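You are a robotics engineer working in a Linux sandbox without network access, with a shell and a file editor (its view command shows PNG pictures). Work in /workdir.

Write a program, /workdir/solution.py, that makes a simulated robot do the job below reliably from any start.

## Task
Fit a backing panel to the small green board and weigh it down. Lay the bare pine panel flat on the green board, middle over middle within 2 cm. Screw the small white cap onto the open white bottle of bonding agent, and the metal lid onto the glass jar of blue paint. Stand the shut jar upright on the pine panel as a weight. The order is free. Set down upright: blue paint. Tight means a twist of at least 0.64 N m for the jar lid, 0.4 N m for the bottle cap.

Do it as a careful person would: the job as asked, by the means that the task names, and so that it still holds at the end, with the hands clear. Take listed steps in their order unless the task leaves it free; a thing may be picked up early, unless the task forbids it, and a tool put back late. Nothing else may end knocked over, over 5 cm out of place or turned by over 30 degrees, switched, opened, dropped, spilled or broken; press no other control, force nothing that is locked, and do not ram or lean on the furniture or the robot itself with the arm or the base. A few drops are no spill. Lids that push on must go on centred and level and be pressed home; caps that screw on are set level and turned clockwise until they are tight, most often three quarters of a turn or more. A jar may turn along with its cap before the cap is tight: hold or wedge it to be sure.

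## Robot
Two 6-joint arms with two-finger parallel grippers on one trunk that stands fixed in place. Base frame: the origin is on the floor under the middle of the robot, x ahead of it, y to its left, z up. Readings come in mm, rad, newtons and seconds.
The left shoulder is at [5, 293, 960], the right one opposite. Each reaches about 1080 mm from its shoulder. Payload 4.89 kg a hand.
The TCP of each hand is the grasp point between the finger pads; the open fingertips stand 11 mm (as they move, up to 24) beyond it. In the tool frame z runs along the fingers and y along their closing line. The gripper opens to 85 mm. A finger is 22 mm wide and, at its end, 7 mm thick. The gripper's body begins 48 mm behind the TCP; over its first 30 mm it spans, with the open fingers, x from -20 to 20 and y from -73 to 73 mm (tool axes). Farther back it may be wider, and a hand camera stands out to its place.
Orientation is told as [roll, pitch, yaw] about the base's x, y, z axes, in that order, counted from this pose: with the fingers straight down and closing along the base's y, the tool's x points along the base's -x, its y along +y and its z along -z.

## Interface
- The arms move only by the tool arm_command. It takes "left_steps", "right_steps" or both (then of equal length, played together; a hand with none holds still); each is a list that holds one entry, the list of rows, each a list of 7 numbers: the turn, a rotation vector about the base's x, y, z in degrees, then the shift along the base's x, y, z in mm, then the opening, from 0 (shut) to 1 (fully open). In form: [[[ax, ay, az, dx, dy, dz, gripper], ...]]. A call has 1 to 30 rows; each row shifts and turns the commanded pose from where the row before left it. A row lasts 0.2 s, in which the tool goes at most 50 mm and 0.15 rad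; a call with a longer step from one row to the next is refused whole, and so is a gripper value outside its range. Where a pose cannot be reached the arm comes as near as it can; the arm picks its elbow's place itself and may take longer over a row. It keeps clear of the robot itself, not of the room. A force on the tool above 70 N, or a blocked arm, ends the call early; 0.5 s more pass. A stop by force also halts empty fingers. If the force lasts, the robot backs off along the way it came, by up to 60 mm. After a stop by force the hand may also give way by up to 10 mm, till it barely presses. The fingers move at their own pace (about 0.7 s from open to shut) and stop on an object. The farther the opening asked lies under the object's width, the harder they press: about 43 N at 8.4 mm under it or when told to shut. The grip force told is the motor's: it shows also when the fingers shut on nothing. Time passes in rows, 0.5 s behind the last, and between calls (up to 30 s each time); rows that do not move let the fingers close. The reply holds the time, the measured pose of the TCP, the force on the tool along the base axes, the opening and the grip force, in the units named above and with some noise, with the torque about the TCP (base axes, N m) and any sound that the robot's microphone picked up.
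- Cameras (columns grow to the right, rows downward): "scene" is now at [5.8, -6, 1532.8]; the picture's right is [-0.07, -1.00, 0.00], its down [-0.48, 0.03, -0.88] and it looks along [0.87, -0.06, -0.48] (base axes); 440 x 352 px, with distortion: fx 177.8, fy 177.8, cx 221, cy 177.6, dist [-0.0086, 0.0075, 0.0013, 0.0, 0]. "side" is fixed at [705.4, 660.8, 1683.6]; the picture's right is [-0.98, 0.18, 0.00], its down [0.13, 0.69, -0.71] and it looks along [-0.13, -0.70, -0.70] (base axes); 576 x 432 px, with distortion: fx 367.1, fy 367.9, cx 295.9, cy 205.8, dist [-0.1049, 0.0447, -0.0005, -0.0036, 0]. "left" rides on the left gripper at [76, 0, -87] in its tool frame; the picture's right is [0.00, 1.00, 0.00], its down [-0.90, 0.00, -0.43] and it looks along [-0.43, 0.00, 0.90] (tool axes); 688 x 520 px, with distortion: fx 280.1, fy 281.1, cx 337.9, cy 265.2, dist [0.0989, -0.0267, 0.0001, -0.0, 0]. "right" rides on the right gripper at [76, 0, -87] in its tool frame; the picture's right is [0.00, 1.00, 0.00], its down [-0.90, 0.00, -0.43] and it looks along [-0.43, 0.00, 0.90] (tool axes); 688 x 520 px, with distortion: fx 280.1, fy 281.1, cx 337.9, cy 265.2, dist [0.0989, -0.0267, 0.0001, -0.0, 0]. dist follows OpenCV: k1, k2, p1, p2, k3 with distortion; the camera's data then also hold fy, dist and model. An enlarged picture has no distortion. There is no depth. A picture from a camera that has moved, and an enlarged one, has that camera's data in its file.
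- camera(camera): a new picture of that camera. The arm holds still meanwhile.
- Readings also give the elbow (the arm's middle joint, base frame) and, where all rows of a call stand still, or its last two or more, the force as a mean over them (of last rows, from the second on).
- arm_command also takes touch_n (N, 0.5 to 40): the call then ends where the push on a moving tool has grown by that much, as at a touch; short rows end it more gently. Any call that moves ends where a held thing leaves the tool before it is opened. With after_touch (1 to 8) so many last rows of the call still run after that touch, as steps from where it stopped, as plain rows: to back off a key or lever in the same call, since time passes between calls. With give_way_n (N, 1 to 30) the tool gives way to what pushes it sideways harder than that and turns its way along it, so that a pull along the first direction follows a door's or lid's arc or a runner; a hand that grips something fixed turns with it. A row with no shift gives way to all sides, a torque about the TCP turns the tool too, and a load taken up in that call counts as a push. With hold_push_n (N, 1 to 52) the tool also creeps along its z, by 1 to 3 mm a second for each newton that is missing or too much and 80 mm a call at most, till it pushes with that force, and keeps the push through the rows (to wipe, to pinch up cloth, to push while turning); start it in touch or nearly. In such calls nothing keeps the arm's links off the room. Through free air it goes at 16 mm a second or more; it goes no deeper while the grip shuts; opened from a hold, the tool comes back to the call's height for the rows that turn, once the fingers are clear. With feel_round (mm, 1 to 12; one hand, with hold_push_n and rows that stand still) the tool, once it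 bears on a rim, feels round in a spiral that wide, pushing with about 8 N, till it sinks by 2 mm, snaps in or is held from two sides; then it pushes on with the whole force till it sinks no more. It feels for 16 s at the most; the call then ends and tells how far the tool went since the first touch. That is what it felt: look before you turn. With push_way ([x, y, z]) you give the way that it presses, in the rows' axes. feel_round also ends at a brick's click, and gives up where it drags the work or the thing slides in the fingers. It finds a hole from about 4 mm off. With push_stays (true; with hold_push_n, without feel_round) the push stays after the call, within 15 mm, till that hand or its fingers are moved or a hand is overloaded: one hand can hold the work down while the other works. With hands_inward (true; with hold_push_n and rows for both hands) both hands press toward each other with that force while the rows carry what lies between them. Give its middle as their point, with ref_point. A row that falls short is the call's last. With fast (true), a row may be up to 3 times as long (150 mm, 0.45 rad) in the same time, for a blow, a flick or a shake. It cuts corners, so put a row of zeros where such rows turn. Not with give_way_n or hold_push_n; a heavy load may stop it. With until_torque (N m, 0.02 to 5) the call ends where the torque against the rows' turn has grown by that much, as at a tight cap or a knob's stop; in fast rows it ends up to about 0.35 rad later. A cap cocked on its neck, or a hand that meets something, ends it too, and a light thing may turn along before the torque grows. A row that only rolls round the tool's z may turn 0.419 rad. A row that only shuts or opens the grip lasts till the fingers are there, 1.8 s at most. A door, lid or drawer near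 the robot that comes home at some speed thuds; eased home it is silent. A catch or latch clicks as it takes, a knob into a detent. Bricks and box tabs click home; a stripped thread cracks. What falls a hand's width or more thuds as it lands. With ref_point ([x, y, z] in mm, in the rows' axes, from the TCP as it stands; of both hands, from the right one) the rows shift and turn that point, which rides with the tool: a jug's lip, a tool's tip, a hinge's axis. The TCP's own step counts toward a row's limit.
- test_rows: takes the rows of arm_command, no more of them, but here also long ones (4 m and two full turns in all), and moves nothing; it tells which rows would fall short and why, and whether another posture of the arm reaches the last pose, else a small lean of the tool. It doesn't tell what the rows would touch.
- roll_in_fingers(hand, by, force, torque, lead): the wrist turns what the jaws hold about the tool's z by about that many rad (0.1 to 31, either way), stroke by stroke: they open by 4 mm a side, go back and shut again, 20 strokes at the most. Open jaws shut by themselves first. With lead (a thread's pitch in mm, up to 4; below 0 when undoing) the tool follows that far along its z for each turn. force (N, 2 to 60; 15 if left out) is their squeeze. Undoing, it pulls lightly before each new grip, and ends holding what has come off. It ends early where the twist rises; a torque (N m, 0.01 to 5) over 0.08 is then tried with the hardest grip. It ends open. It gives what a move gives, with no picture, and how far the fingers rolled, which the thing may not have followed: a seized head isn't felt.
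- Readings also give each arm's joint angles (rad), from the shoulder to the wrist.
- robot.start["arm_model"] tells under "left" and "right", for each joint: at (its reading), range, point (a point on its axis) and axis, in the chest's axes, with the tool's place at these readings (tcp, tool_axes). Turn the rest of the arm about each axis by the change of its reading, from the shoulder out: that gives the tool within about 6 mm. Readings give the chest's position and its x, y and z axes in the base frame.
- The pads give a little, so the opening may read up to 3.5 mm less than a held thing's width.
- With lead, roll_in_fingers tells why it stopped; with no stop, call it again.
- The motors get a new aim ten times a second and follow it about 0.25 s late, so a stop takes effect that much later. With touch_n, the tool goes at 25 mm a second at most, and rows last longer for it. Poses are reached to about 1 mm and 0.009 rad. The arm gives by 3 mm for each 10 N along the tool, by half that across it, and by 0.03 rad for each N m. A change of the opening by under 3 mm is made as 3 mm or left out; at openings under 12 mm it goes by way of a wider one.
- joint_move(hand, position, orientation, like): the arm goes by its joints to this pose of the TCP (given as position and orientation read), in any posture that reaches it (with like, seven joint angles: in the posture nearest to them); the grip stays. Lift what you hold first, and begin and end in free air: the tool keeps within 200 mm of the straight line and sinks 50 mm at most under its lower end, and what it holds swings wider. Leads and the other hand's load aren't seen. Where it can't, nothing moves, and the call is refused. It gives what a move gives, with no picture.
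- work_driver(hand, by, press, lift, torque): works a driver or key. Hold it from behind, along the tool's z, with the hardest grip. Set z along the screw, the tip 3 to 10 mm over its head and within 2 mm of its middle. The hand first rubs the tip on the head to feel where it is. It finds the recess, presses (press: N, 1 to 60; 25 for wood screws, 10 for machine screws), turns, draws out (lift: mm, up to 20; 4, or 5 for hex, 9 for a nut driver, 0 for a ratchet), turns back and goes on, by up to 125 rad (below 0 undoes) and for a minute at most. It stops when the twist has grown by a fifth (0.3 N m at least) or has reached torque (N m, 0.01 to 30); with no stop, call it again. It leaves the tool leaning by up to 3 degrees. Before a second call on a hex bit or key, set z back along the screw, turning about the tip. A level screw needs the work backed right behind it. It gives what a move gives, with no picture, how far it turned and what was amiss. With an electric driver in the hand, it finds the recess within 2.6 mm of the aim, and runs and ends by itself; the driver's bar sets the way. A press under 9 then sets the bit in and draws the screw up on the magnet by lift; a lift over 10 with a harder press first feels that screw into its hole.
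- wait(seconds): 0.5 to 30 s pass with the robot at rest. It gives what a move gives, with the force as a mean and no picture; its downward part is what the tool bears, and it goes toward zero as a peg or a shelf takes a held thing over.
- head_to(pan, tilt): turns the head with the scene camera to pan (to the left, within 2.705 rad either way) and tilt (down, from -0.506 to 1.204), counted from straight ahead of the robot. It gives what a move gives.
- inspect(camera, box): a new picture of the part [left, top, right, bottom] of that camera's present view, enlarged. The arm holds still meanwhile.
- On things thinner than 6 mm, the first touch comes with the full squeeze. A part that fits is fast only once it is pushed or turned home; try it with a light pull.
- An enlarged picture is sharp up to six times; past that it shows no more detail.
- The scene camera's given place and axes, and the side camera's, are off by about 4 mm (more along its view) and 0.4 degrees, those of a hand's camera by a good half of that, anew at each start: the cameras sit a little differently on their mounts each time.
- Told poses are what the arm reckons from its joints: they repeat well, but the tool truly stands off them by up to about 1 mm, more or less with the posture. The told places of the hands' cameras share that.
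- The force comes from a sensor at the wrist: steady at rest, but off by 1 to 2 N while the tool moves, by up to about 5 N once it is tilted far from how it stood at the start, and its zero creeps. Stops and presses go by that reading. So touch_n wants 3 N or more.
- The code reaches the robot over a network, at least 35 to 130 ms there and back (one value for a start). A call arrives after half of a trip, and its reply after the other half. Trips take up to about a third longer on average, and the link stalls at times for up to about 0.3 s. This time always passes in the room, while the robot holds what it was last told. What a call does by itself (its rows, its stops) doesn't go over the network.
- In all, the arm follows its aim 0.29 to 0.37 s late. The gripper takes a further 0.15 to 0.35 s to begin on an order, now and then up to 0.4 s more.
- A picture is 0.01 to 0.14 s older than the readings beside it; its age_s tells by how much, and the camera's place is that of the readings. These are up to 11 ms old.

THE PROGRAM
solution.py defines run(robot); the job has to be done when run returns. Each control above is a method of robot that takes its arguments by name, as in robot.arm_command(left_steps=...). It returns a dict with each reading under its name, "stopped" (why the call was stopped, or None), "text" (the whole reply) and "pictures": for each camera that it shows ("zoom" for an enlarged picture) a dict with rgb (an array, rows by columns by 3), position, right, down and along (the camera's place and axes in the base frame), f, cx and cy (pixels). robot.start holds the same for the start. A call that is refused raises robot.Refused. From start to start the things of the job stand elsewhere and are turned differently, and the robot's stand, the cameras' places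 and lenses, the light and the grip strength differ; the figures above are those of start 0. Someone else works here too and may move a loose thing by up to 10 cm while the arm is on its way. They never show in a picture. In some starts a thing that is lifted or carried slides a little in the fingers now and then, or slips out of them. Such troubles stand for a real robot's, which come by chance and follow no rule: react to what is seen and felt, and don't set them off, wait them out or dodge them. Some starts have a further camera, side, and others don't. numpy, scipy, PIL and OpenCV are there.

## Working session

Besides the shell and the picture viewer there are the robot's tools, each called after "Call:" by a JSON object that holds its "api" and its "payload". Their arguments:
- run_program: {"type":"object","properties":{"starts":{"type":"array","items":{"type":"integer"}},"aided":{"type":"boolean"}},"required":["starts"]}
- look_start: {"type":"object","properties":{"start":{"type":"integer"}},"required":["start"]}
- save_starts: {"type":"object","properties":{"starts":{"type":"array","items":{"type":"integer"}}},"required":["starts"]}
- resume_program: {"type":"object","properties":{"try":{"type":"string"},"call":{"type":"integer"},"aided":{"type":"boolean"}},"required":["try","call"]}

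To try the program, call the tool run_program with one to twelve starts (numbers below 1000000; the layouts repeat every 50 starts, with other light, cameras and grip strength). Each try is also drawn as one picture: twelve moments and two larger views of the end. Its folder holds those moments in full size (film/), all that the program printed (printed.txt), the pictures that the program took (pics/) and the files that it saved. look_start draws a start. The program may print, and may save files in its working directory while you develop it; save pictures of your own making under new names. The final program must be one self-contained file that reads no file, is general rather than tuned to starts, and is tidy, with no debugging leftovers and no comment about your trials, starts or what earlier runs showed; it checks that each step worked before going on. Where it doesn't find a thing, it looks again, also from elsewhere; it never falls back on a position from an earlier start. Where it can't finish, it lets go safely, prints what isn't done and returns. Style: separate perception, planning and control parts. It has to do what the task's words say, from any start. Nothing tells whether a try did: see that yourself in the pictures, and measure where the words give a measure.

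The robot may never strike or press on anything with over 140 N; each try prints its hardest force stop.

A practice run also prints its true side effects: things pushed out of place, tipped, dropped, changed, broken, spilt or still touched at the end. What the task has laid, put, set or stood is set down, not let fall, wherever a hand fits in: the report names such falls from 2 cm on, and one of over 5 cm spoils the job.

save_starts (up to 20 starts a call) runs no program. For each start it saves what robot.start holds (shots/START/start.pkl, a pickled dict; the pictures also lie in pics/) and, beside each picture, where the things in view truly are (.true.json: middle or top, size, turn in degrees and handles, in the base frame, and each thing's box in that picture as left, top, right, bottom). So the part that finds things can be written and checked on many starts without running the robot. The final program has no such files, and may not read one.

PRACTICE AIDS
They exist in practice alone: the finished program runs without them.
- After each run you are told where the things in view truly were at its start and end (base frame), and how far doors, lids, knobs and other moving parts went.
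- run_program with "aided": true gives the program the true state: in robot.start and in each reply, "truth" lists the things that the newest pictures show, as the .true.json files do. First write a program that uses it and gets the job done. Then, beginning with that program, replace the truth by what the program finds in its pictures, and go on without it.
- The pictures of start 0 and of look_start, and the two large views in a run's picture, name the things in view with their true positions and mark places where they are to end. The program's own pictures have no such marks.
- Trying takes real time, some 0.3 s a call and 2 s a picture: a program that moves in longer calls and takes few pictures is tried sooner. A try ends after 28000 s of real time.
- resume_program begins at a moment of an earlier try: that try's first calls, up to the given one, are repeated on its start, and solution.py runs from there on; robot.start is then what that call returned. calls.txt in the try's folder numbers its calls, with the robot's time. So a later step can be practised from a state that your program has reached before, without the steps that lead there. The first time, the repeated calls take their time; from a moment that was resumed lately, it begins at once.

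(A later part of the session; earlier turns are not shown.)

View /tmp/a.png

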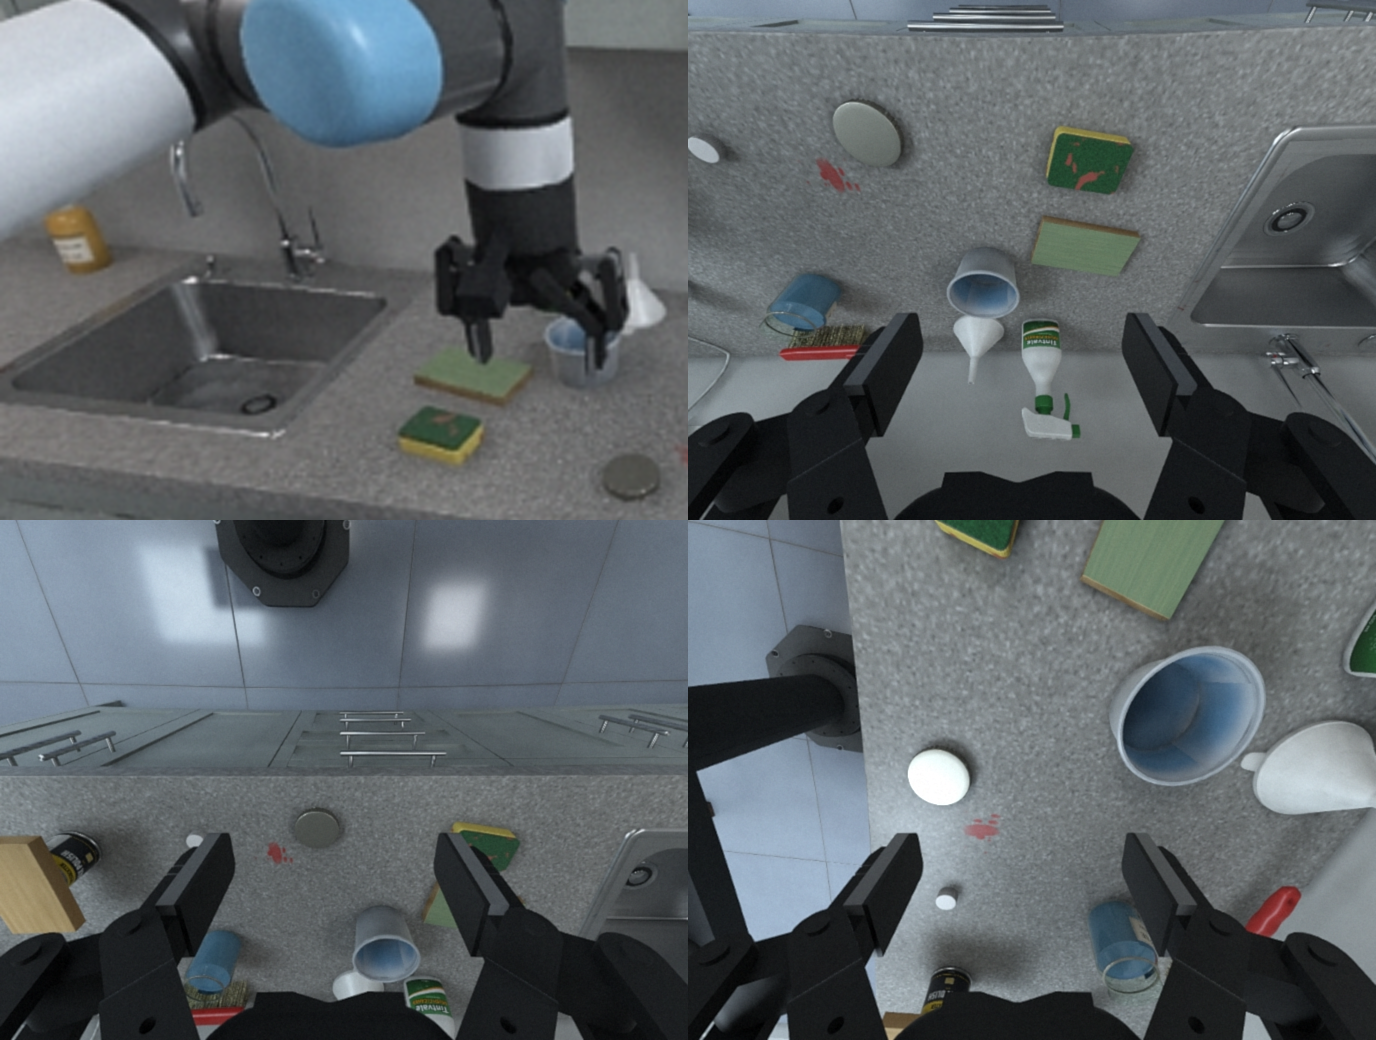

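```bash
cd /workdir && ls && wc -l src/* && cat src/00_head.py src/10_geometry.py src/15_things.py
```

```text
dev
pics
runs
shots
solution.py
src
src_bak1
src_bak2
src_bak3
src_bak4
src_bak5
src_bak6
start0
view
   18 src/00_head.py
  178 src/10_geometry.py
  158 src/15_things.py
  141 src/20_view.py
   83 src/21_calib.py
  207 src/22_find.py
   46 src/23_room.py
  207 src/30_scene.py
  323 src/31_steps.py
  102 src/40_arms.py
  334 src/50_hands.py
  113 src/60_job.py
 1910 total
"""Lay the pine panel on the green board, shut the bottle and the paint jar, and stand the jar on the panel.

Parts: geometry and the robot's model, perception, planning, control, and the job itself.
Lengths are in mm, angles in rad, and everything is in the base frame unless it says otherwise.
"""
import heapq
import itertools
import math
from collections import Counter
from contextlib import contextmanager, suppress
from dataclasses import dataclass, replace
from functools import cache, cached_property, partial

import cv2
import numpy as np
from scipy import ndimage, optimize
from scipy.spatial.transform import Rotation


# ======================================================================================================
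# Geometry and the robot's model
# ======================================================================================================

HANDS = ("left", "right")
SIDE = {"left": 1, "right": -1}
OTHER = {"left": "right", "right": "left"}
UP = np.array([0.0, 0.0, 1.0])
FINGERS_DOWN = np.diag([-1.0, 1.0, -1.0])
OPEN = 85.0
rad = math.radians


class Trouble(Exception):
    """A step did not work; the message says what was seen or felt."""


class NoWay(Trouble):
    """No clear motion was found for a step."""


def turn(vector):
    return Rotation.from_rotvec(vector).as_matrix()


def turn_vector(matrix):
    return Rotation.from_matrix(matrix).as_rotvec()


def heading(angle):
    return np.array([math.cos(angle), math.sin(angle), 0.0])


def wrap(angle, period=2 * math.pi):
    return (angle + period / 2) % period - period / 2


def norm(vector):
    return float(np.linalg.norm(vector))


@dataclass(frozen=True)
class Pose:
    """A place and three axes (the matrix's columns)."""
    at: np.ndarray
    axes: np.ndarray

    def __add__(self, shift):
        return Pose(self.at + shift, self.axes)

    def to_base(self, points):
        return self.at + np.asarray(points) @ self.axes.T

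    def to_local(self, points):
        return (np.asarray(points) - self.at) @ self.axes

    def carrying(self, local):
        """A pose that is given in this pose's frame, in the base frame."""
        return Pose(self.to_base(local.at), self.axes @ local.axes)

    def toward(self, other, share):
        swing = turn_vector(other.axes @ self.axes.T)
        return Pose(self.at + (other.at - self.at) * share, turn(swing * share) @ self.axes)

    def gap(self, other):
        """Distance and angle to another pose."""
        return norm(other.at - self.at), norm(turn_vector(other.axes @ self.axes.T))


def tool_pose(at, yaw=0.0, lean=0.0):
    """Fingers tipped from straight down by lean toward the heading yaw, with the camera behind them."""
    return Pose(np.asarray(at, float), turn(UP * yaw) @ turn([0, -lean, 0]) @ FINGERS_DOWN)


def finger_reach(opening):
    """How far the fingertips stand beyond the TCP at this opening."""
    return -33.0 + math.sqrt(57.5 ** 2 - (opening / 2 - 5.6) ** 2)


def hand_boxes(opening):
    """The hand as boxes (low corner, high corner) in the tool frame: fingers first, then palm and camera."""
    half, tip = opening / 2, finger_reach(opening)
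    knuckle = 64 + opening / 9
    finger = [((-11, half, tip - 6), (11, half + 8, tip)),
              ((-11, half, tip - 38), (11, half + 14, tip - 6)),
              ((-19, half, tip - 55), (19, half + 33, tip - 38)),
              ((-19, half * 0.7, -68), (19, (half + 33 + knuckle) / 2, tip - 50)),
              ((-19, 10, -95), (19, knuckle, -58))]
    mirrored = [((a[0], -b[1], a[2]), (b[0], -a[1], b[2])) for a, b in finger]
    body = [((-20, -40, -100), (20, 40, -48)), ((-59, -20, -121), (-28, 20, -84)), ((63, -14, -117), (96, 14, -83))]
    return np.array(finger + mirrored + body, float)


def box_corners(box):
    return np.array(list(itertools.product(*box.T)))


@cache
def hand_points(opening):
    """Points all over the hand, in the tool frame."""
    return np.concatenate([list(itertools.product(*(np.linspace(a, b, math.ceil((b - a) / 20) + 1) for a, b in box.T)))
                           for box in hand_boxes(opening)])


# The right arm; the left one is its mirror image.
ARM_BASE = np.array([60.0, -420.0, 960.0])
UPPER_ARM, FOREARM, WRIST_SIDE, WRIST_OUT, WRIST_TO_TCP = 425.0, 392.0, 134.0, 100.0, 242.0
JOINT_LOW = np.array([-2.967, -1.658, 0.035, -1.152, -2.967, -3.054])
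JOINT_HIGH = np.array([2.967, 1.955, 2.862, 4.765, 2.967, 3.054])


def mirror(hand):
    return np.array([1.0, -SIDE[hand], 1.0])


def arm_chain(hand, angles):
    """The joints' places from the elbow to the wrist, and the tool's pose."""
    swing, shoulder, elbow, pitch, tilt, roll = angles
    out, aside = heading(swing), heading(swing + math.pi / 2)
    bend = shoulder + elbow - pitch
    link = math.cos(bend) * out - math.sin(bend) * UP
    along = math.cos(tilt) * aside - math.sin(tilt) * (math.sin(bend) * out + math.cos(bend) * UP)
    across = math.sin(roll) * np.cross(link, along) - math.cos(roll) * link
    joints = ARM_BASE + np.cumsum([UPPER_ARM * (math.sin(shoulder) * out + math.cos(shoulder) * UP),
                                   FOREARM * (math.sin(shoulder + elbow) * out + math.cos(shoulder + elbow) * UP),
                                   WRIST_SIDE * aside, WRIST_OUT * link], 0)
    joints, along, across = joints * mirror(hand), along * mirror(hand), across * mirror(hand)
    return joints, Pose(joints[-1] + WRIST_TO_TCP * along, np.column_stack([across, np.cross(along, across), along]))


def arm_angles(hand, pose, spare=0.06):
    """Joint angles for a tool pose with the elbow up, or None where a joint would come near its end."""
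    along, across = pose.axes[:, 2] * mirror(hand), pose.axes[:, 0] * mirror(hand)
    wrist = pose.at * mirror(hand) - WRIST_TO_TCP * along - ARM_BASE
    swing = math.atan2(wrist[1], wrist[0]) - math.asin(min(1.0, WRIST_SIDE / math.hypot(wrist[0], wrist[1])))
    out, aside = heading(swing), heading(swing + math.pi / 2)
    tilt = math.acos(max(-1.0, min(1.0, along @ aside)))
    bend = math.atan2(-along @ out, -along[2])
    link = math.cos(bend) * out - math.sin(bend) * UP
    ahead, above = (wrist - WRIST_OUT * link) @ out, wrist[2] - WRIST_OUT * link[2]
    fold = (ahead ** 2 + above ** 2 - UPPER_ARM ** 2 - FOREARM ** 2) / (2 * UPPER_ARM * FOREARM)
    if abs(fold) > 0.98 or math.sin(tilt) < 0.3:
        return None
    elbow = math.acos(fold)
    shoulder = math.atan2(ahead, above) - math.atan2(FOREARM * math.sin(elbow), UPPER_ARM + FOREARM * fold)
    pitch = (shoulder + elbow - bend - JOINT_LOW[3]) % (2 * math.pi) + JOINT_LOW[3]
    angles = np.array([swing, shoulder, elbow, pitch, tilt, math.atan2(across @ np.cross(link, along), -across @ link)])
    return angles if (angles > JOINT_LOW + spare).all() and (angles < JOINT_HIGH - spare).all() else None


def arm_balls(hand, angles):
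    """Middles and radii of balls that enclose the forearm and the wrist."""
    (elbow, first, second, third), tool = arm_chain(hand, angles)
    middles = [*np.linspace(elbow, first, 6), (first + second) / 2, second, third,
               *tool.to_base([[0, 0, -190], [0, 0, -150], [0, 0, -115]])]
    return np.array(middles), np.array([62.0] * 9 + [55, 42, 42])


@dataclass(frozen=True)
class Arm:
    """An arm with its tool at a pose, as something that is in the way."""
    hand: str
    tool: Pose
    opening: float

    def distance(self, points):
        boxes = hand_boxes(self.opening)
        local = self.tool.to_local(points)[..., None, :]
        beyond = np.maximum(boxes[:, 0] - local, local - boxes[:, 1])
        gaps = (np.linalg.norm(np.maximum(beyond, 0), axis=-1) + np.minimum(beyond.max(-1), 0)).min(-1)
        angles = arm_angles(self.hand, self.tool, spare=0.0)
        if angles is None:
            return gaps
        middles, radii = arm_balls(self.hand, angles)
        return np.minimum(gaps, (np.linalg.norm(points[..., None, :] - middles, axis=-1) - radii).min(-1))


# ======================================================================================================
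# The things of the job
# ======================================================================================================

@dataclass(frozen=True)
class Round:
    """A round thing. Heights count from its foot."""
    name: str
    steps: tuple    # (radius, top height) of stacked cylinders that enclose it
    rims: tuple     # (radius, height) of circles that show whole from above
    bands: tuple    # (radius, height) of circles that show on the near side only
    flanks: tuple   # (radius, low, high) of straight walls
    pinch: tuple    # (width, lowest height) of the part by which it is carried
    yaws = (0.0,)

    @property
    def radius(self):
        return self.steps[0][0]

    @property
    def height(self):
        return self.steps[-1][1]

    def distance(self, points):
        out, up = np.hypot(points[..., 0], points[..., 1]), points[..., 2]
        return np.min([box_distance(out - radius, np.maximum(up - top, -up)) for radius, top in self.steps], 0)

    def beside(self, points):
        """Distance from the outline, as seen from above."""
        return np.hypot(points[..., 0], points[..., 1]) - self.radius

    def skin(self):
        lows = [0.0] + [top for _, top in self.steps]
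        return np.concatenate([circle(radius, z, 16)[0] for (radius, top), low in zip(self.steps, lows)
                               for z in (low, top)])

    def edges(self, eye):
        """Points and tangents of the edges that an eye sees."""
        parts = [circle(radius, z, 40) for radius, z in self.rims if eye[2] > z + 30]
        far = math.hypot(eye[0], eye[1])
        for radius, z in self.bands:
            points, tangents = circle(radius, z, 40)
            sight = eye - points
            near = (sight[:, :2] * points[:, :2]).sum(1) > 0.12 * radius * np.linalg.norm(sight, axis=1)
            parts.append((points[near], tangents[near]))
        for (radius, low, high), way in itertools.product(self.flanks, (1, -1)):
            if far > 1.3 * radius:
                foot = radius * heading(math.atan2(eye[1], eye[0]) + way * math.acos(radius / far))
                parts.append(segment(foot + UP * low, foot + UP * high, int((high - low) / 5) + 2))
        return tuple(np.concatenate(part) for part in zip(*parts))


@dataclass(frozen=True)
class Fan(Round):
    """Known by its round foot; its head hangs where the forearms pass."""

    def distance(self, points):
        return np.minimum(super().distance(points), np.linalg.norm(points - UP * 265, axis=-1) - 140)


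@dataclass(frozen=True)
class Board:
    name: str
    length: float = 160.0
    width: float = 89.0
    height: float = 19.0
    yaws = tuple(np.radians(np.arange(-90, 90, 10)))

    @property
    def radius(self):
        return math.hypot(self.length, self.width) / 2

    def distance(self, points):
        return box_distance(self.beside(points), np.abs(points[..., 2] - self.height / 2) - self.height / 2)

    def beside(self, points):
        return box_distance(np.abs(points[..., 0]) - self.length / 2, np.abs(points[..., 1]) - self.width / 2)

    def skin(self):
        top = self.edges(UP * 1e3)[0][::2]
        return np.concatenate([top, top * [1, 1, 0]])

    def edges(self, eye):
        half = np.array([self.length, self.width, self.height]) / 2
        corners = half * [[1, 1, 2], [-1, 1, 2], [-1, -1, 2], [1, -1, 2]]
        sides = list(zip(corners, np.roll(corners, 1, 0)))
        sides += [(a * [1, 1, 0], b * [1, 1, 0]) for a, b in sides if np.cross(b - a, eye - a)[2] > 30 * norm(b - a)]
        parts = [segment(a, b, int(norm(b - a) / 7)) for a, b in sides]
        return tuple(np.concatenate(part) for part in zip(*parts))


def box_distance(a, b):
    """Signed distance from a corner's inside, given how far a point lies beyond each of its two faces."""
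    return np.hypot(np.maximum(a, 0), np.maximum(b, 0)) + np.minimum(np.maximum(a, b), 0)


def circle(radius, z, count):
    angles = np.arange(count) * 2 * math.pi / count
    cos, sin, flat = np.cos(angles), np.sin(angles), np.zeros(count)
    return np.column_stack([radius * cos, radius * sin, flat + z]), np.column_stack([-sin, cos, flat])


def segment(a, b, count):
    shares = (np.arange(count)[:, None] + 0.5) / count
    return a + (b - a) * shares, np.tile((b - a) / norm(b - a), (count, 1))


PANEL = Board("pine panel")
BOARD = Board("green board")
CAP = Round("bottle cap", steps=((15, 16),), rims=((14.5, 16),), bands=((15, 0.5),), flanks=((15, 1, 14),),
            pinch=(30, 3))
LID = Round("jar lid", steps=((37, 15),), rims=((36.3, 15),), bands=((37, 0.5),), flanks=(), pinch=(74, 3))
BOTTLE = Round("bottle", steps=((29.5, 100), (24, 108), (15, 117), (12.2, 133)), rims=((10.6, 133),),
               bands=((29.5, 20), (29.5, 26), (29.5, 76), (29.5, 82)), flanks=((29.5, 5, 92), (12.2, 119, 132)),
               pinch=(24.4, 119))
JAR = Round("paint jar", steps=((41, 74), (38, 88), (34.3, 103)), rims=((38.5, 67), (37.3, 86.5)), bands=((38.5, 4),),
            flanks=((38.5, 6, 65),), pinch=(68.6, 87))
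SHUT_BOTTLE = replace(BOTTLE, steps=BOTTLE.steps[:3] + ((15, 138),), rims=((14.5, 138),), flanks=BOTTLE.flanks[:1],
                      pinch=(57, 78))
SHUT_JAR = replace(JAR, steps=JAR.steps[:2] + ((37, 106.5),), rims=((36.3, 106.5),), pinch=(74, 82))
FAN = Fan("fan", steps=((105, 25),), rims=((105, 10),), bands=(), flanks=(), pinch=())
SHUT = {BOTTLE.name: SHUT_BOTTLE, JAR.name: SHUT_JAR}
CLOSURE = {BOTTLE.name: CAP, JAR.name: LID}


@dataclass(frozen=True)
class Thing:
    """A shape that stands with the middle of its foot at a place."""
    shape: object
    at: np.ndarray
    yaw: float = 0.0

    @property
    def pose(self):
        return Pose(self.at, turn(UP * self.yaw))

    def distance(self, points):
        return self.shape.distance(self.pose.to_local(points))

    @property
    def top(self):
        return self.at[2] + self.shape.height

    def beside(self, points):
        return self.shape.beside(self.pose.to_local(points))

    def bears(self, other):
        return bool(self.beside(other.at) < 0 and other.at[2] > self.top - 15)

    def skin(self):
        return self.pose.to_base(self.shape.skin())

    def edges(self, eye):
        pose = self.pose
        points, tangents = self.shape.edges(pose.to_local(eye))
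        return pose.to_base(points), tangents @ pose.axes.T
```

```bash
cd /workdir && cat src/30_scene.py src/31_steps.py
```

```text
# ======================================================================================================
# Planning: the scene and clear motions through it
# ======================================================================================================

CABINET_SETBACK, CABINET_RISE = 240.0, 480.0    # the wall cabinet's lower front edge, from that of the counter
ROOMY = 25.0
OVER_COUNTER, OVER_THINGS = 12.0, 19.0          # how high things are carried
EASY_STRETCH = 800.0                            # how far from its base an arm takes its wrist in any posture
# For a way through free air: the height to rise to first, and the height and greatest x at which to pass.
DETOURS = ((0, 0, math.inf), (200, 0, math.inf), (0, 230, 700), (170, 230, 700), (200, 280, 640), (170, 190, 580),
           (200, 250, 520), (280, 0, math.inf))
HOME = {hand: tool_pose([400, 430 * SIDE[hand], 1230]) for hand in HANDS}


@dataclass(frozen=True)
class Scene:
    """The counter, its clutter (heights, distances to it) and fixtures, the things by name and the arms by hand."""
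    level: float
    edge: float
    clutter: np.ndarray
    to_clutter: np.ndarray
    fixtures: tuple
    things: dict
    arms: dict

    def __getitem__(self, shape):
        if shape.name not in self.things:
            raise NoWay(f"the {shape.name} is not to be seen")
        return self.things[shape.name]

    def with_thing(self, thing):
        return replace(self, things={**self.things, thing.shape.name: thing})

    def without(self, *shapes):
        names = [shape.name for shape in shapes]
        return replace(self, things={name: thing for name, thing in self.things.items() if name not in names})

    def with_arm(self, arm):
        return replace(self, arms={**self.arms, arm.hand: arm})

    def clutter_gaps(self, points):
        layer = np.clip((points[..., 2] - self.level) // 10, 0, self.to_clutter.shape[2] - 1).astype(int)
        return self.to_clutter[(*ROOM_GRID.index(points), layer)]

    def others(self, thing):
        return list(self.without(thing.shape).things.values())

    def room_for(self, thing):
        """The least gap between a thing and all else on the counter."""
        skin = thing.skin()
        gaps = [min(other.distance(skin).min(), thing.distance(other.skin()).min()) for other in self.others(thing)]
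        return min([self.clutter_gaps(skin).min(), *gaps])

    def arm_gap(self, hand, pose, opening):
        """The least room around an arm with its tool at this pose, ROOMY at the most; below 0 if it can't be there.

        The clutter's bulk is overrated, so it only ever makes a pose tight."""
        angles = arm_angles(hand, pose)
        if angles is None:
            return -99.0
        middles, radii = arm_balls(hand, angles)
        points = np.concatenate([pose.to_base(hand_points(opening)), middles])
        radii = np.concatenate([np.zeros(len(points) - len(radii)), radii])
        if (box_distance(self.edge - points[:, 0], points[:, 2] - self.level) < radii + 1).any():
            return -99.0
        near_arms = [arm for arm in self.arms.values() if arm.hand != hand and norm(arm.tool.at - pose.at) < 500]
        gaps = [solid.distance(points) for solid in [*self.fixtures, *self.things.values(), *near_arms]]
        gaps.append(box_distance(self.edge + CABINET_SETBACK - points[:, 0], self.level + CABINET_RISE - points[:, 2]))
        gaps.append(np.maximum(self.clutter_gaps(points), radii) + 5)
        return min(ROOMY, np.min(gaps - radii))

    def path_gap(self, hand, poses, opening):
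        if not arm_follows(hand, poses):
            return -99.0
        return min(self.arm_gap(hand, pose, opening) for pose in poses)

    def relief(self, *arms):
        """How high a carried thing has to pass over each cell, with the hands of these arms in the way too."""
        ground, hands = ROOM_GRID.points(self.level), np.zeros(ROOM_GRID.shape)
        for arm in arms:
            points = arm.tool.to_base(hand_points(arm.opening))
            points = points[points[:, 0] > ROOM_GRID.LOW[0]]
            np.maximum.at(hands, ROOM_GRID.index(points), points[:, 2] - self.level)
        heights = np.maximum(ndimage.grey_dilation(self.clutter, size=(5, 5)),
                             ndimage.grey_dilation(hands, size=(9, 9)))
        for solid in self.things.values():
            heights = np.maximum(heights, (solid.top - self.level) * (solid.beside(ground) < 9))
        return heights


def make_scene(level, things, fixtures, edge, clutter):
    """The scene with the arms at home; a block stands in for what a raised panel hides under itself."""
    filled = clutter[..., None] > np.arange(0, 300, 10)
    filled[-1, 0, 0] = True
    to_clutter = ndimage.distance_transform_edt(~filled, sampling=(ROOM_GRID.cell, ROOM_GRID.cell, 10))
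    arms = {hand: Arm(hand, HOME[hand], OPEN) for hand in HANDS}
    scene = Scene(level, edge, clutter, to_clutter, fixtures, things, arms)
    panel = things.get(PANEL.name)
    if panel and panel.at[2] > level + BOARD.height + 6:
        return scene.with_thing(Thing(Board("stand", 80.0, 80.0, panel.at[2] - level), np.append(panel.at[:2], level)))
    return scene


def arm_follows(hand, poses):
    """Whether the arm reaches all of these poses without a joint having to swing round."""
    angles = [arm_angles(hand, pose) for pose in poses]
    return all(each is not None for each in angles) and np.abs(np.diff(angles, axis=0)).max(initial=0) < 1.0


def line(start, goal, step=30.0, swing=0.12):
    """Poses along the straight way, from the start to the goal."""
    distance, angle = start.gap(goal)
    count = max(math.ceil(distance / step), math.ceil(angle / swing - 1e-6))
    return [start.toward(goal, k / count) for k in range(count)] + [goal]


def smooth_path(poses, step):
    """The same way in steps of this length at the most, gathering speed at its start and losing it at its end."""
    along = np.cumsum([0.0] + [distance + 200 * angle + 1e-6 for distance, angle in map(Pose.gap, poses, poses[1:])])
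    speeds = np.arange(1, math.ceil(along[-1] / step) + 5)
    speeds = np.minimum(np.minimum(speeds, speeds[::-1]), 5)
    places = np.interp(np.cumsum(speeds) / speeds.sum() * along[-1], along, np.arange(len(poses)))
    return poses[:1] + [poses[int(k)].toward(poses[math.ceil(k)], k % 1) for k in places]


def joint_line(hand, start, goal):
    """Poses along which all joints turn evenly from the start to the goal."""
    first, last = arm_angles(hand, start, spare=0.0), arm_angles(hand, goal, spare=0.0)
    if first is None or last is None:
        return line(start, goal)
    for count in itertools.count(max(1, math.ceil(np.abs(last - first).max() / 0.13)), 2):
        poses = [arm_chain(hand, angles)[1] for angles in np.linspace(first, last, count + 1)]
        if all(distance < 42 and angle < 0.135 for distance, angle in map(Pose.gap, poses, poses[1:])):
            return poses


def plan_transit(scene, hand, start, goal, opening):
    """A way through free air and its least gap: direct if that is roomy, else higher and clear of the wall cabinet."""
    def way_out(pose, back, inward, rise, height, front):
        out = (pose.at - ARM_BASE * mirror(hand)) * [1, 1, 0]
        risen = pose + (-back * pose.axes[:, 2] - inward * out / norm(out))
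        risen += UP * max(0.0, scene.level + rise - risen.at[2])
        gate = Pose(np.array([min(risen.at[0], front), risen.at[1], max(risen.at[2], scene.level + height)]), pose.axes)
        return line(pose, risen)[:-1] + line(risen, gate)[:-1] + [gate]

    wanted = min(20.0, scene.arm_gap(hand, start, opening), scene.arm_gap(hand, goal, opening)) - 1
    ways = []
    for (back, inward), detour in itertools.product(((0, 0), (70, 0), (0, 90)), DETOURS):
        out, into = way_out(start, back, inward, *detour), way_out(goal, back, inward, *detour)
        poses = out[:-1] + joint_line(hand, out[-1], into[-1]) + into[-2::-1]
        ways.append((min(scene.arm_gap(hand, pose, opening) for pose in poses[1:]), poses))
        if ways[-1][0] >= wanted:
            break
    return max(ways, key=lambda way: way[0])


def needed_lift(relief, level, body, places):
    """How far a body (points, as it stands) has to be lifted to pass at each of some places (shifts from there)."""
    body = body[body[:, 2] < level + relief.max()]
    under = relief[ROOM_GRID.index(body[:, :2] + places[..., None, :2])]
    return np.where(under > 0, level + under - body[:, 2], 0).max(-1, initial=0)


def plan_route(scene, hand, pose, thing, goal):
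    """Shifts that take a hand with a thing to a goal: low, round other things, and over them only where it must."""
    grid, start = Grid(10.0), thing.at
    body = np.concatenate([thing.skin(), pose.to_base(hand_points(thing.shape.pinch[0]))])
    relief = scene.relief(scene.arms[OTHER[hand]])
    lifts = np.array([needed_lift(relief, scene.level, body, row - start[:2]) for row in grid.xy])
    cost = 1 + np.minimum(lifts, 1) * 6 + lifts / 3
    cost += 0.5 * blur(cost, 1.2)
    cost[grid.xy[..., 0] < min(scene.edge + thing.shape.radius + 10, start[0] - 10, goal[0] - 10)] = 1e4
    wrist = pose.to_base([0, 0, -WRIST_TO_TCP]) - ARM_BASE * mirror(hand)
    stretch = np.linalg.norm(grid.xy + (wrist - start)[:2], axis=2)
    cost[stretch > max(EASY_STRETCH, stretch[grid.index(start)], stretch[grid.index(goal)]) + 5] = 1e4
    way = grid.xy[tuple(np.array(cheapest_way(cost, grid.index(start), grid.index(goal))).T)]
    way = ndimage.gaussian_filter1d(np.vstack([start[:2], way[1:-1], goal[:2]]), 1.2, axis=0, mode="nearest")
    places = np.vstack([start[:2], way[1:-1], goal[:2]]) - start[:2]
    heights = np.maximum(needed_lift(relief, scene.level, body, places), 0)
    heights[-1] = max(heights[-1], goal[2] - start[2])
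    return np.column_stack([places, eased(np.where(heights > 0, heights + OVER_THINGS, OVER_COUNTER))])


def eased(heights):
    """Heights along a way, raised so that each rise comes early and none is steep."""
    heights = ndimage.maximum_filter1d(heights, 3)
    steps = np.arange(len(heights))
    return (heights - 15 * np.abs(steps[:, None] - steps)).max(1)


def cheapest_way(cost, start, goal):
    start, goal = tuple(map(int, start)), tuple(map(int, goal))
    before, queue = {}, [(0.0, start, None)]
    while goal not in before:
        total, cell, previous = heapq.heappop(queue)
        if cell not in before:
            before[cell] = previous
            for di, dj in itertools.product((-1, 0, 1), repeat=2):
                i, j = cell[0] + di, cell[1] + dj
                if 0 <= i < cost.shape[0] and 0 <= j < cost.shape[1] and (i, j) not in before:
                    heapq.heappush(queue, (total + cost[i, j] * math.hypot(di, dj), (i, j), cell))
    way = [goal]
    while way[-1] != start:
        way.append(before[way[-1]])
    return way[::-1]


# ======================================================================================================
# Planning: grips, places and carries for the steps of the job
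# ======================================================================================================

LAYING, TIDYING = "lay the panel on the green board", "put the bottle back"
HOLDER, TURNER = "right", "left"
TIGHT_GAP = 4.0         # the least room that a planned pose must have
ROLL_END = 2.75         # how far the last joint turns either way in a stroke
PINCH_TURN = rad(52)    # how far from left and right of each other the hands can stand at the panel
OVER_BOARD = 60.0       # how high the panel waits while the hands look at the board under it
VARIETY = np.random.default_rng(0)


@dataclass(frozen=True)
class Grip:
    """A hand's pose on a thing, the width it shuts on, and the shift from there to where it waits and looks.

    Where its own camera is too low to judge the distance, the other hand looks instead, from the lookout."""
    hand: str
    pose: Pose
    width: float
    back: np.ndarray
    lookout: Pose = None

    @property
    def opening(self):
        return min(OPEN, self.width + 28)

    @property
    def gentle(self):
        """An opening that holds the thing, yet does not flick it away should it slip."""
        return self.width - 4.5

    def __add__(self, shift):
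        return replace(self, pose=self.pose + shift)

    def gap(self, scene):
        return scene.path_gap(self.hand, [self.pose + self.back * share for share in (0, 0.3, 0.6, 1)], self.opening)


@dataclass(frozen=True)
class Carry:
    thing: Thing
    grip: Grip
    goal: np.ndarray
    onto: Thing = None


@dataclass(frozen=True)
class Shutting:
    container: Thing
    closure: Thing
    hold: Grip


@dataclass(frozen=True)
class Laying:
    """The panel is wider than the jaws, so the hands' open fingertips bear on its long sides or on its ends.

    It goes onto the board, this far askew, or only as far as a stopover."""
    by_ends: bool
    leans: dict
    skew: float = 0.0
    stopover: Thing = None

    @property
    def opening(self):
        return 55.0 if self.by_ends else OPEN

    def frame(self, panel):
        """The pose under the panel's middle whose y axis points to the left hand."""
        return replace(panel, yaw=wrap(panel.yaw + self.by_ends * math.pi / 2, math.pi)).pose

    def panel(self, frame):
        return Thing(PANEL, frame.at, wrap(turn_vector(frame.axes)[2] - self.by_ends * math.pi / 2, math.pi))

    def goals(self, frame, gap):
        """The hands' poses with their fingertips this far from the panel."""
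        span = (PANEL.length if self.by_ends else PANEL.width) / 2 + gap
        tips = {hand: tool_pose([0, SIDE[hand] * span, 12], -SIDE[hand] * math.pi / 2, lean)
                for hand, lean in self.leans.items()}
        to_tcp = [11, 0, -finger_reach(self.opening)]
        return {hand: frame.carrying(tip + tip.axes @ to_tcp) for hand, tip in tips.items()}

    def reaches(self, frames):
        return all(arm_follows(hand, [self.goals(frame, 0)[hand] for frame in frames]) for hand in HANDS)

    def gap(self, scene, panel):
        """The least room for the hands as they come down to the panel."""
        around = replace(scene.without(PANEL, BOARD), arms={})
        return min(around.arm_gap(hand, pose + UP * rise, self.opening)
                   for hand, pose in self.goals(self.frame(panel), 8).items() for rise in (0, 30, 60, 90))


def top_grip(hand, thing, yaw, lean, camera_ahead):
    """A grip on a thing from above, with the pads' lowest corner at the low end of the part that it is carried by."""
    width, low = thing.shape.pinch
    pose = tool_pose(thing.at + UP * (low + 9 * math.cos(lean) + 11 * math.sin(lean)), yaw, lean)
    axes = pose.axes * ([-1, -1, 1] if camera_ahead else 1)
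    return Grip(hand, Pose(pose.at - axes[:, 2] * (finger_reach(width) - 9), axes), width, -70 * axes[:, 2])


def side_grip(thing, yaw):
    """A low grip on a container's body from the front; the camera hangs down beyond the counter's edge."""
    pose = tool_pose(thing.at + UP * 44 - heading(yaw) * 3, yaw, rad(78))
    lookout = turner_pose(thing.at + UP * (thing.shape.height + 85), 0.0)
    return Grip(HOLDER, pose, 2 * thing.shape.radius, -80 * heading(yaw), lookout)


def best_first(rated):
    """The choices of (gap, cost, choice) that have room, best first; chance settles near ties, so retries differ."""
    merits = [(gap - cost + VARIETY.uniform(0, 1.5), choice) for gap, cost, choice in rated if gap >= TIGHT_GAP]
    return [choice for _, choice in sorted(merits, key=lambda each: -each[0])]


def top_grips(scene, thing, goal, hands, leans, roll=0.0):
    """The grips that have room both where a thing stands and where it goes, best with the last joint near roll."""
    scene, rated = scene.without(thing.shape), []
    for hand, lean, yaw, camera_ahead in itertools.product(hands, leans, range(-180, 180, 15), (False, True)):
        grip = top_grip(hand, thing, rad(yaw), rad(lean), camera_ahead)
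        there = grip + (goal - thing.at)
        if (lean or not camera_ahead) and arm_follows(hand, line(grip.pose, there.pose, 150)):
            angles = arm_angles(hand, grip.pose)
            strain = 0.5 * abs(angles[5] - roll) + 2 * abs(angles[4] - math.pi / 2) + 8 * max(0.0, 0.8 - angles[2])
            rated.append((min(grip.gap(scene), there.gap(scene)), lean / 15 + 5 * camera_ahead + strain, grip))
    return best_first(rated)


def carry_route(scene, hand, pose, thing, goal):
    """Shifts of a hand that carry a thing from where it is to just above a goal, or None."""
    scene, width = scene.without(thing.shape), thing.shape.pinch[0]
    shifts = plan_route(scene, hand, pose, thing, goal)
    return shifts if scene.path_gap(hand, [pose + shift for shift in shifts[::3]], width) > 2 else None


def lowest_carry(scene, thing, goal, grips):
    """The first of these grips with which a thing can be carried low to a goal, or else the least high."""
    best = None
    for grip in grips[:8]:
        shifts = carry_route(scene, grip.hand, grip.pose, thing, goal)
        if shifts is not None:
            excess = shifts[:, 2].max() - max(0.0, goal[2] - thing.at[2])
            if excess < 35:
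                return Carry(thing, grip, goal)
            if best is None or excess < best[0] - 10:
                best = (excess, grip)
    if best is None:
        raise NoWay(f"no way to carry the {thing.shape.name}")
    return Carry(thing, best[1], goal)


def plan_carry(scene, thing, goal):
    return lowest_carry(scene, thing, goal, top_grips(scene, thing, goal, HANDS, [0, 15, 30, 45]))


def plan_fetching(scene, closure, container):
    """The turning hand's carry of a cap or lid to above the neck, level and with room to turn clockwise."""
    goal = container.at + UP * (container.shape.height + 16)
    around = scene.without(*(other.shape for other in scene.others(closure) if other.bears(closure)))
    return lowest_carry(scene, closure, goal, top_grips(around, closure, goal, [TURNER], [0], ROLL_END))


def turner_pose(place, roll):
    """The turning hand, fingers down at a place, with its last joint at this angle."""
    angles = arm_angles(TURNER, tool_pose(place), spare=-1.0)
    if angles is None:
        raise NoWay("the turning hand does not reach the container")
    return tool_pose(place, roll - angles[5])


def plan_hold(scene, container, closure):
    """The holding grip that leaves most room for itself and for the hand that turns: (gap, grip)."""
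    borne = [other.shape for other in scene.others(container) if container.bears(other)]
    scene = scene.without(container.shape, *borne)
    seated = container.at + UP * (container.shape.height - 9 + finger_reach(closure.pinch[0]))
    rated = []
    for yaw in (0, 10, 20, 30) if container.at[0] < scene.edge + 80 else ():
        grip = side_grip(container, rad(yaw))
        gap = grip.gap(scene)
        if gap >= TIGHT_GAP and arm_follows(TURNER, [grip.lookout]):
            sweep = [turner_pose(seated, roll) for roll in np.linspace(-2.8, 2.8, 9)]
            gap = min(gap, scene.without(closure).path_gap(TURNER, sweep, min(OPEN, closure.pinch[0] + 12)))
            rated.append((gap, abs(yaw - 12) / 5, (gap, grip)))
    for choice in best_first(rated):
        return choice
    raise NoWay(f"no room to hold the {container.shape.name}")


def plan_shutting(scene, shape, closure):
    """Shut a container where it stands if it can be held there, else first carry it to the counter's front edge."""
    container = scene[shape]

    def shutting(there):
        _, hold = plan_hold(scene, there, closure)
        plan_fetching(scene.with_thing(there).with_arm(Arm(HOLDER, hold.pose, hold.width)), scene[closure], there)
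        return Shutting(there, scene[closure], hold)

    with suppress(NoWay):
        return shutting(container)
    rated = []
    for y in np.arange(-240, 241, 15.0):
        there = replace(container, at=np.array([scene.edge + 69, y, scene.level]))
        room, distance = min(scene.room_for(there), 50), norm(there.at - container.at)
        if room > 12 and distance > 25:
            with suppress(NoWay):
                rated.append((plan_hold(scene, there, closure)[0], distance / 100 - room / 5, there))
    for there in best_first(rated)[:5]:
        with suppress(NoWay):
            shutting(there)
            return plan_carry(scene, container, there.at)
    raise NoWay(f"no place to shut the {shape.name}")


def plan_standing(scene):
    return replace(plan_carry(scene, scene[JAR], scene[PANEL].at + UP * PANEL.height), onto=scene[PANEL])


def plan_return(scene, shape, place):
    """Carry a thing back to the place it was taken from, or as near to that as there is room."""
    thing = scene[shape]
    goals = [place] + [place + 25 * heading(rad(angle)) for angle in range(0, 360, 60)]
    rated = [(min(scene.room_for(replace(thing, at=goal)), 30), norm(goal - place) / 5, goal) for goal in goals]
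    for goal in best_first(rated)[:4]:
        with suppress(NoWay):
            return plan_carry(scene, thing, goal)
    raise NoWay(f"no way to put the {shape.name} back")


def plan_parking(scene, thing, wanted):
    """A roomy place for a thing that is in the way, such that the wanted step can be planned."""
    places = [np.array([x, y, scene.level])
              for x in np.arange(scene.edge + 90, 900, 30) for y in np.arange(-240, 241, 30)]
    rated = [(min(scene.room_for(replace(thing, at=place)), 90), norm(place - thing.at) / 20, place)
             for place in places]
    tried = [thing.at]
    for place in best_first(rated):
        if min(norm(place - other) for other in tried) > 70 and len(tried) < 7:
            tried.append(place)
            with suppress(NoWay):
                wanted(scene.with_thing(replace(thing, at=place)))
                return plan_carry(scene, thing, place)
    raise NoWay(f"no place to put the {thing.shape.name} aside")


def laid_on(board, skew=0.0):
    return Thing(PANEL, board.at + UP * BOARD.height, board.yaw + skew)


def panel_route(scene, laying, start, goal, above):
    """The frames of a straight way from the start to this far above the goal, low over what lies between."""
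    relief = scene.without(PANEL).relief()
    way = line(*(frame + UP * (scene.level - frame.at[2]) for frame in (start, goal)), 15.0)
    lifts = []
    for frame in way:
        hands = [tool.to_base(hand_points(laying.opening)) for tool in laying.goals(frame, 0).values()]
        body = np.concatenate([laying.panel(frame).skin(), *hands])
        lifts.append(needed_lift(relief, scene.level, body, np.zeros(2)))
    lifts = np.array(lifts) + 15
    lifts[0] = max(lifts[0], start.at[2] - scene.level + 15)
    lifts[-1] = max(lifts[-1], goal.at[2] - scene.level + above)
    return [start] + [frame + UP * lift for frame, lift in zip(way, eased(lifts))]


def plan_pinch(scene, start, goal):
    """The edges and the hands' outward leans with which the panel can go from one place to the other, or None."""
    def roomy_leans(by_ends, hand):
        return best_first([(min(Laying(by_ends, {hand: rad(lean)}).gap(scene, panel) for panel in (start, goal)),
                            abs(lean - 24) / 2, rad(lean)) for lean in (12, 20, 28, 36)])

    for by_ends in (False, True):
        if all(abs(wrap(panel.yaw + by_ends * math.pi / 2, math.pi)) < PINCH_TURN for panel in (start, goal)):
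            for leans in itertools.product(*(roomy_leans(by_ends, hand) for hand in HANDS)):
                laying = Laying(by_ends, dict(zip(HANDS, leans)))
                if laying.reaches(panel_route(scene, laying, laying.frame(start), laying.frame(goal), OVER_BOARD)):
                    return laying
    return None


def stopovers(scene):
    """Places between the arms where the panel can lie at a slant, to be taken anew by its other edges."""
    places = itertools.product(np.arange(scene.edge + 105, 830, 30), np.arange(-90, 121, 30))
    panels = [Thing(PANEL, np.array([x, y, scene.level]), rad(yaw)) for x, y in places for yaw in (-45, 45)]
    return best_first([(min(scene.room_for(panel), 70) - 30, norm(panel.at[:2] - [scene.edge, 0]) / 20, panel)
                       for panel in panels])


def plan_laying(scene, may_skew):
    """Lay the panel in line with the board, by way of a stopover if no single pinch does it, or as little askew."""
    panel, board = scene[PANEL], scene[BOARD]
    if any(lower.bears(other) for lower in (panel, board) for other in scene.things.values()
           if isinstance(other.shape, Round)):
        raise NoWay("something stands on the panel or on the board")
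    if laying := plan_pinch(scene, panel, laid_on(board)):
        return laying
    for stopover in stopovers(scene)[:10]:
        if plan_pinch(scene, stopover, laid_on(board)) and (laying := plan_pinch(scene, panel, stopover)):
            return replace(laying, stopover=stopover)
    for skew in sorted(np.radians(np.arange(-75, 91, 15)), key=abs) if may_skew else ():
        goal = laid_on(board, skew)
        if scene.without(BOARD).room_for(goal) > 0 and (laying := plan_pinch(scene, panel, goal)):
            return replace(laying, skew=skew)
    raise NoWay("no room to take the panel between the hands")


def plan_next(scene, planners):
    """The first of the named steps that has room or, if none has, a carry that makes room for one: (name, plan)."""
    reasons = []
    for name, planner in planners.items():
        try:
            return name, planner(scene)
        except NoWay as reason:
            reasons.append(str(reason))
    loose = [thing for thing in scene.things.values()
             if isinstance(thing.shape, Round) and (thing.at[2] < scene.level + 10 or LAYING in planners)]
    for count, (name, planner) in itertools.product((1, 2), planners.items()):
        for first, *later in itertools.permutations(loose, count):
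            shapes = [thing.shape for thing in later]
            with suppress(NoWay):
                planner(scene.without(first.shape, *shapes))
                return name, plan_parking(scene, first, lambda then: planner(then.without(*shapes)))
    raise NoWay("; ".join(reasons))
```

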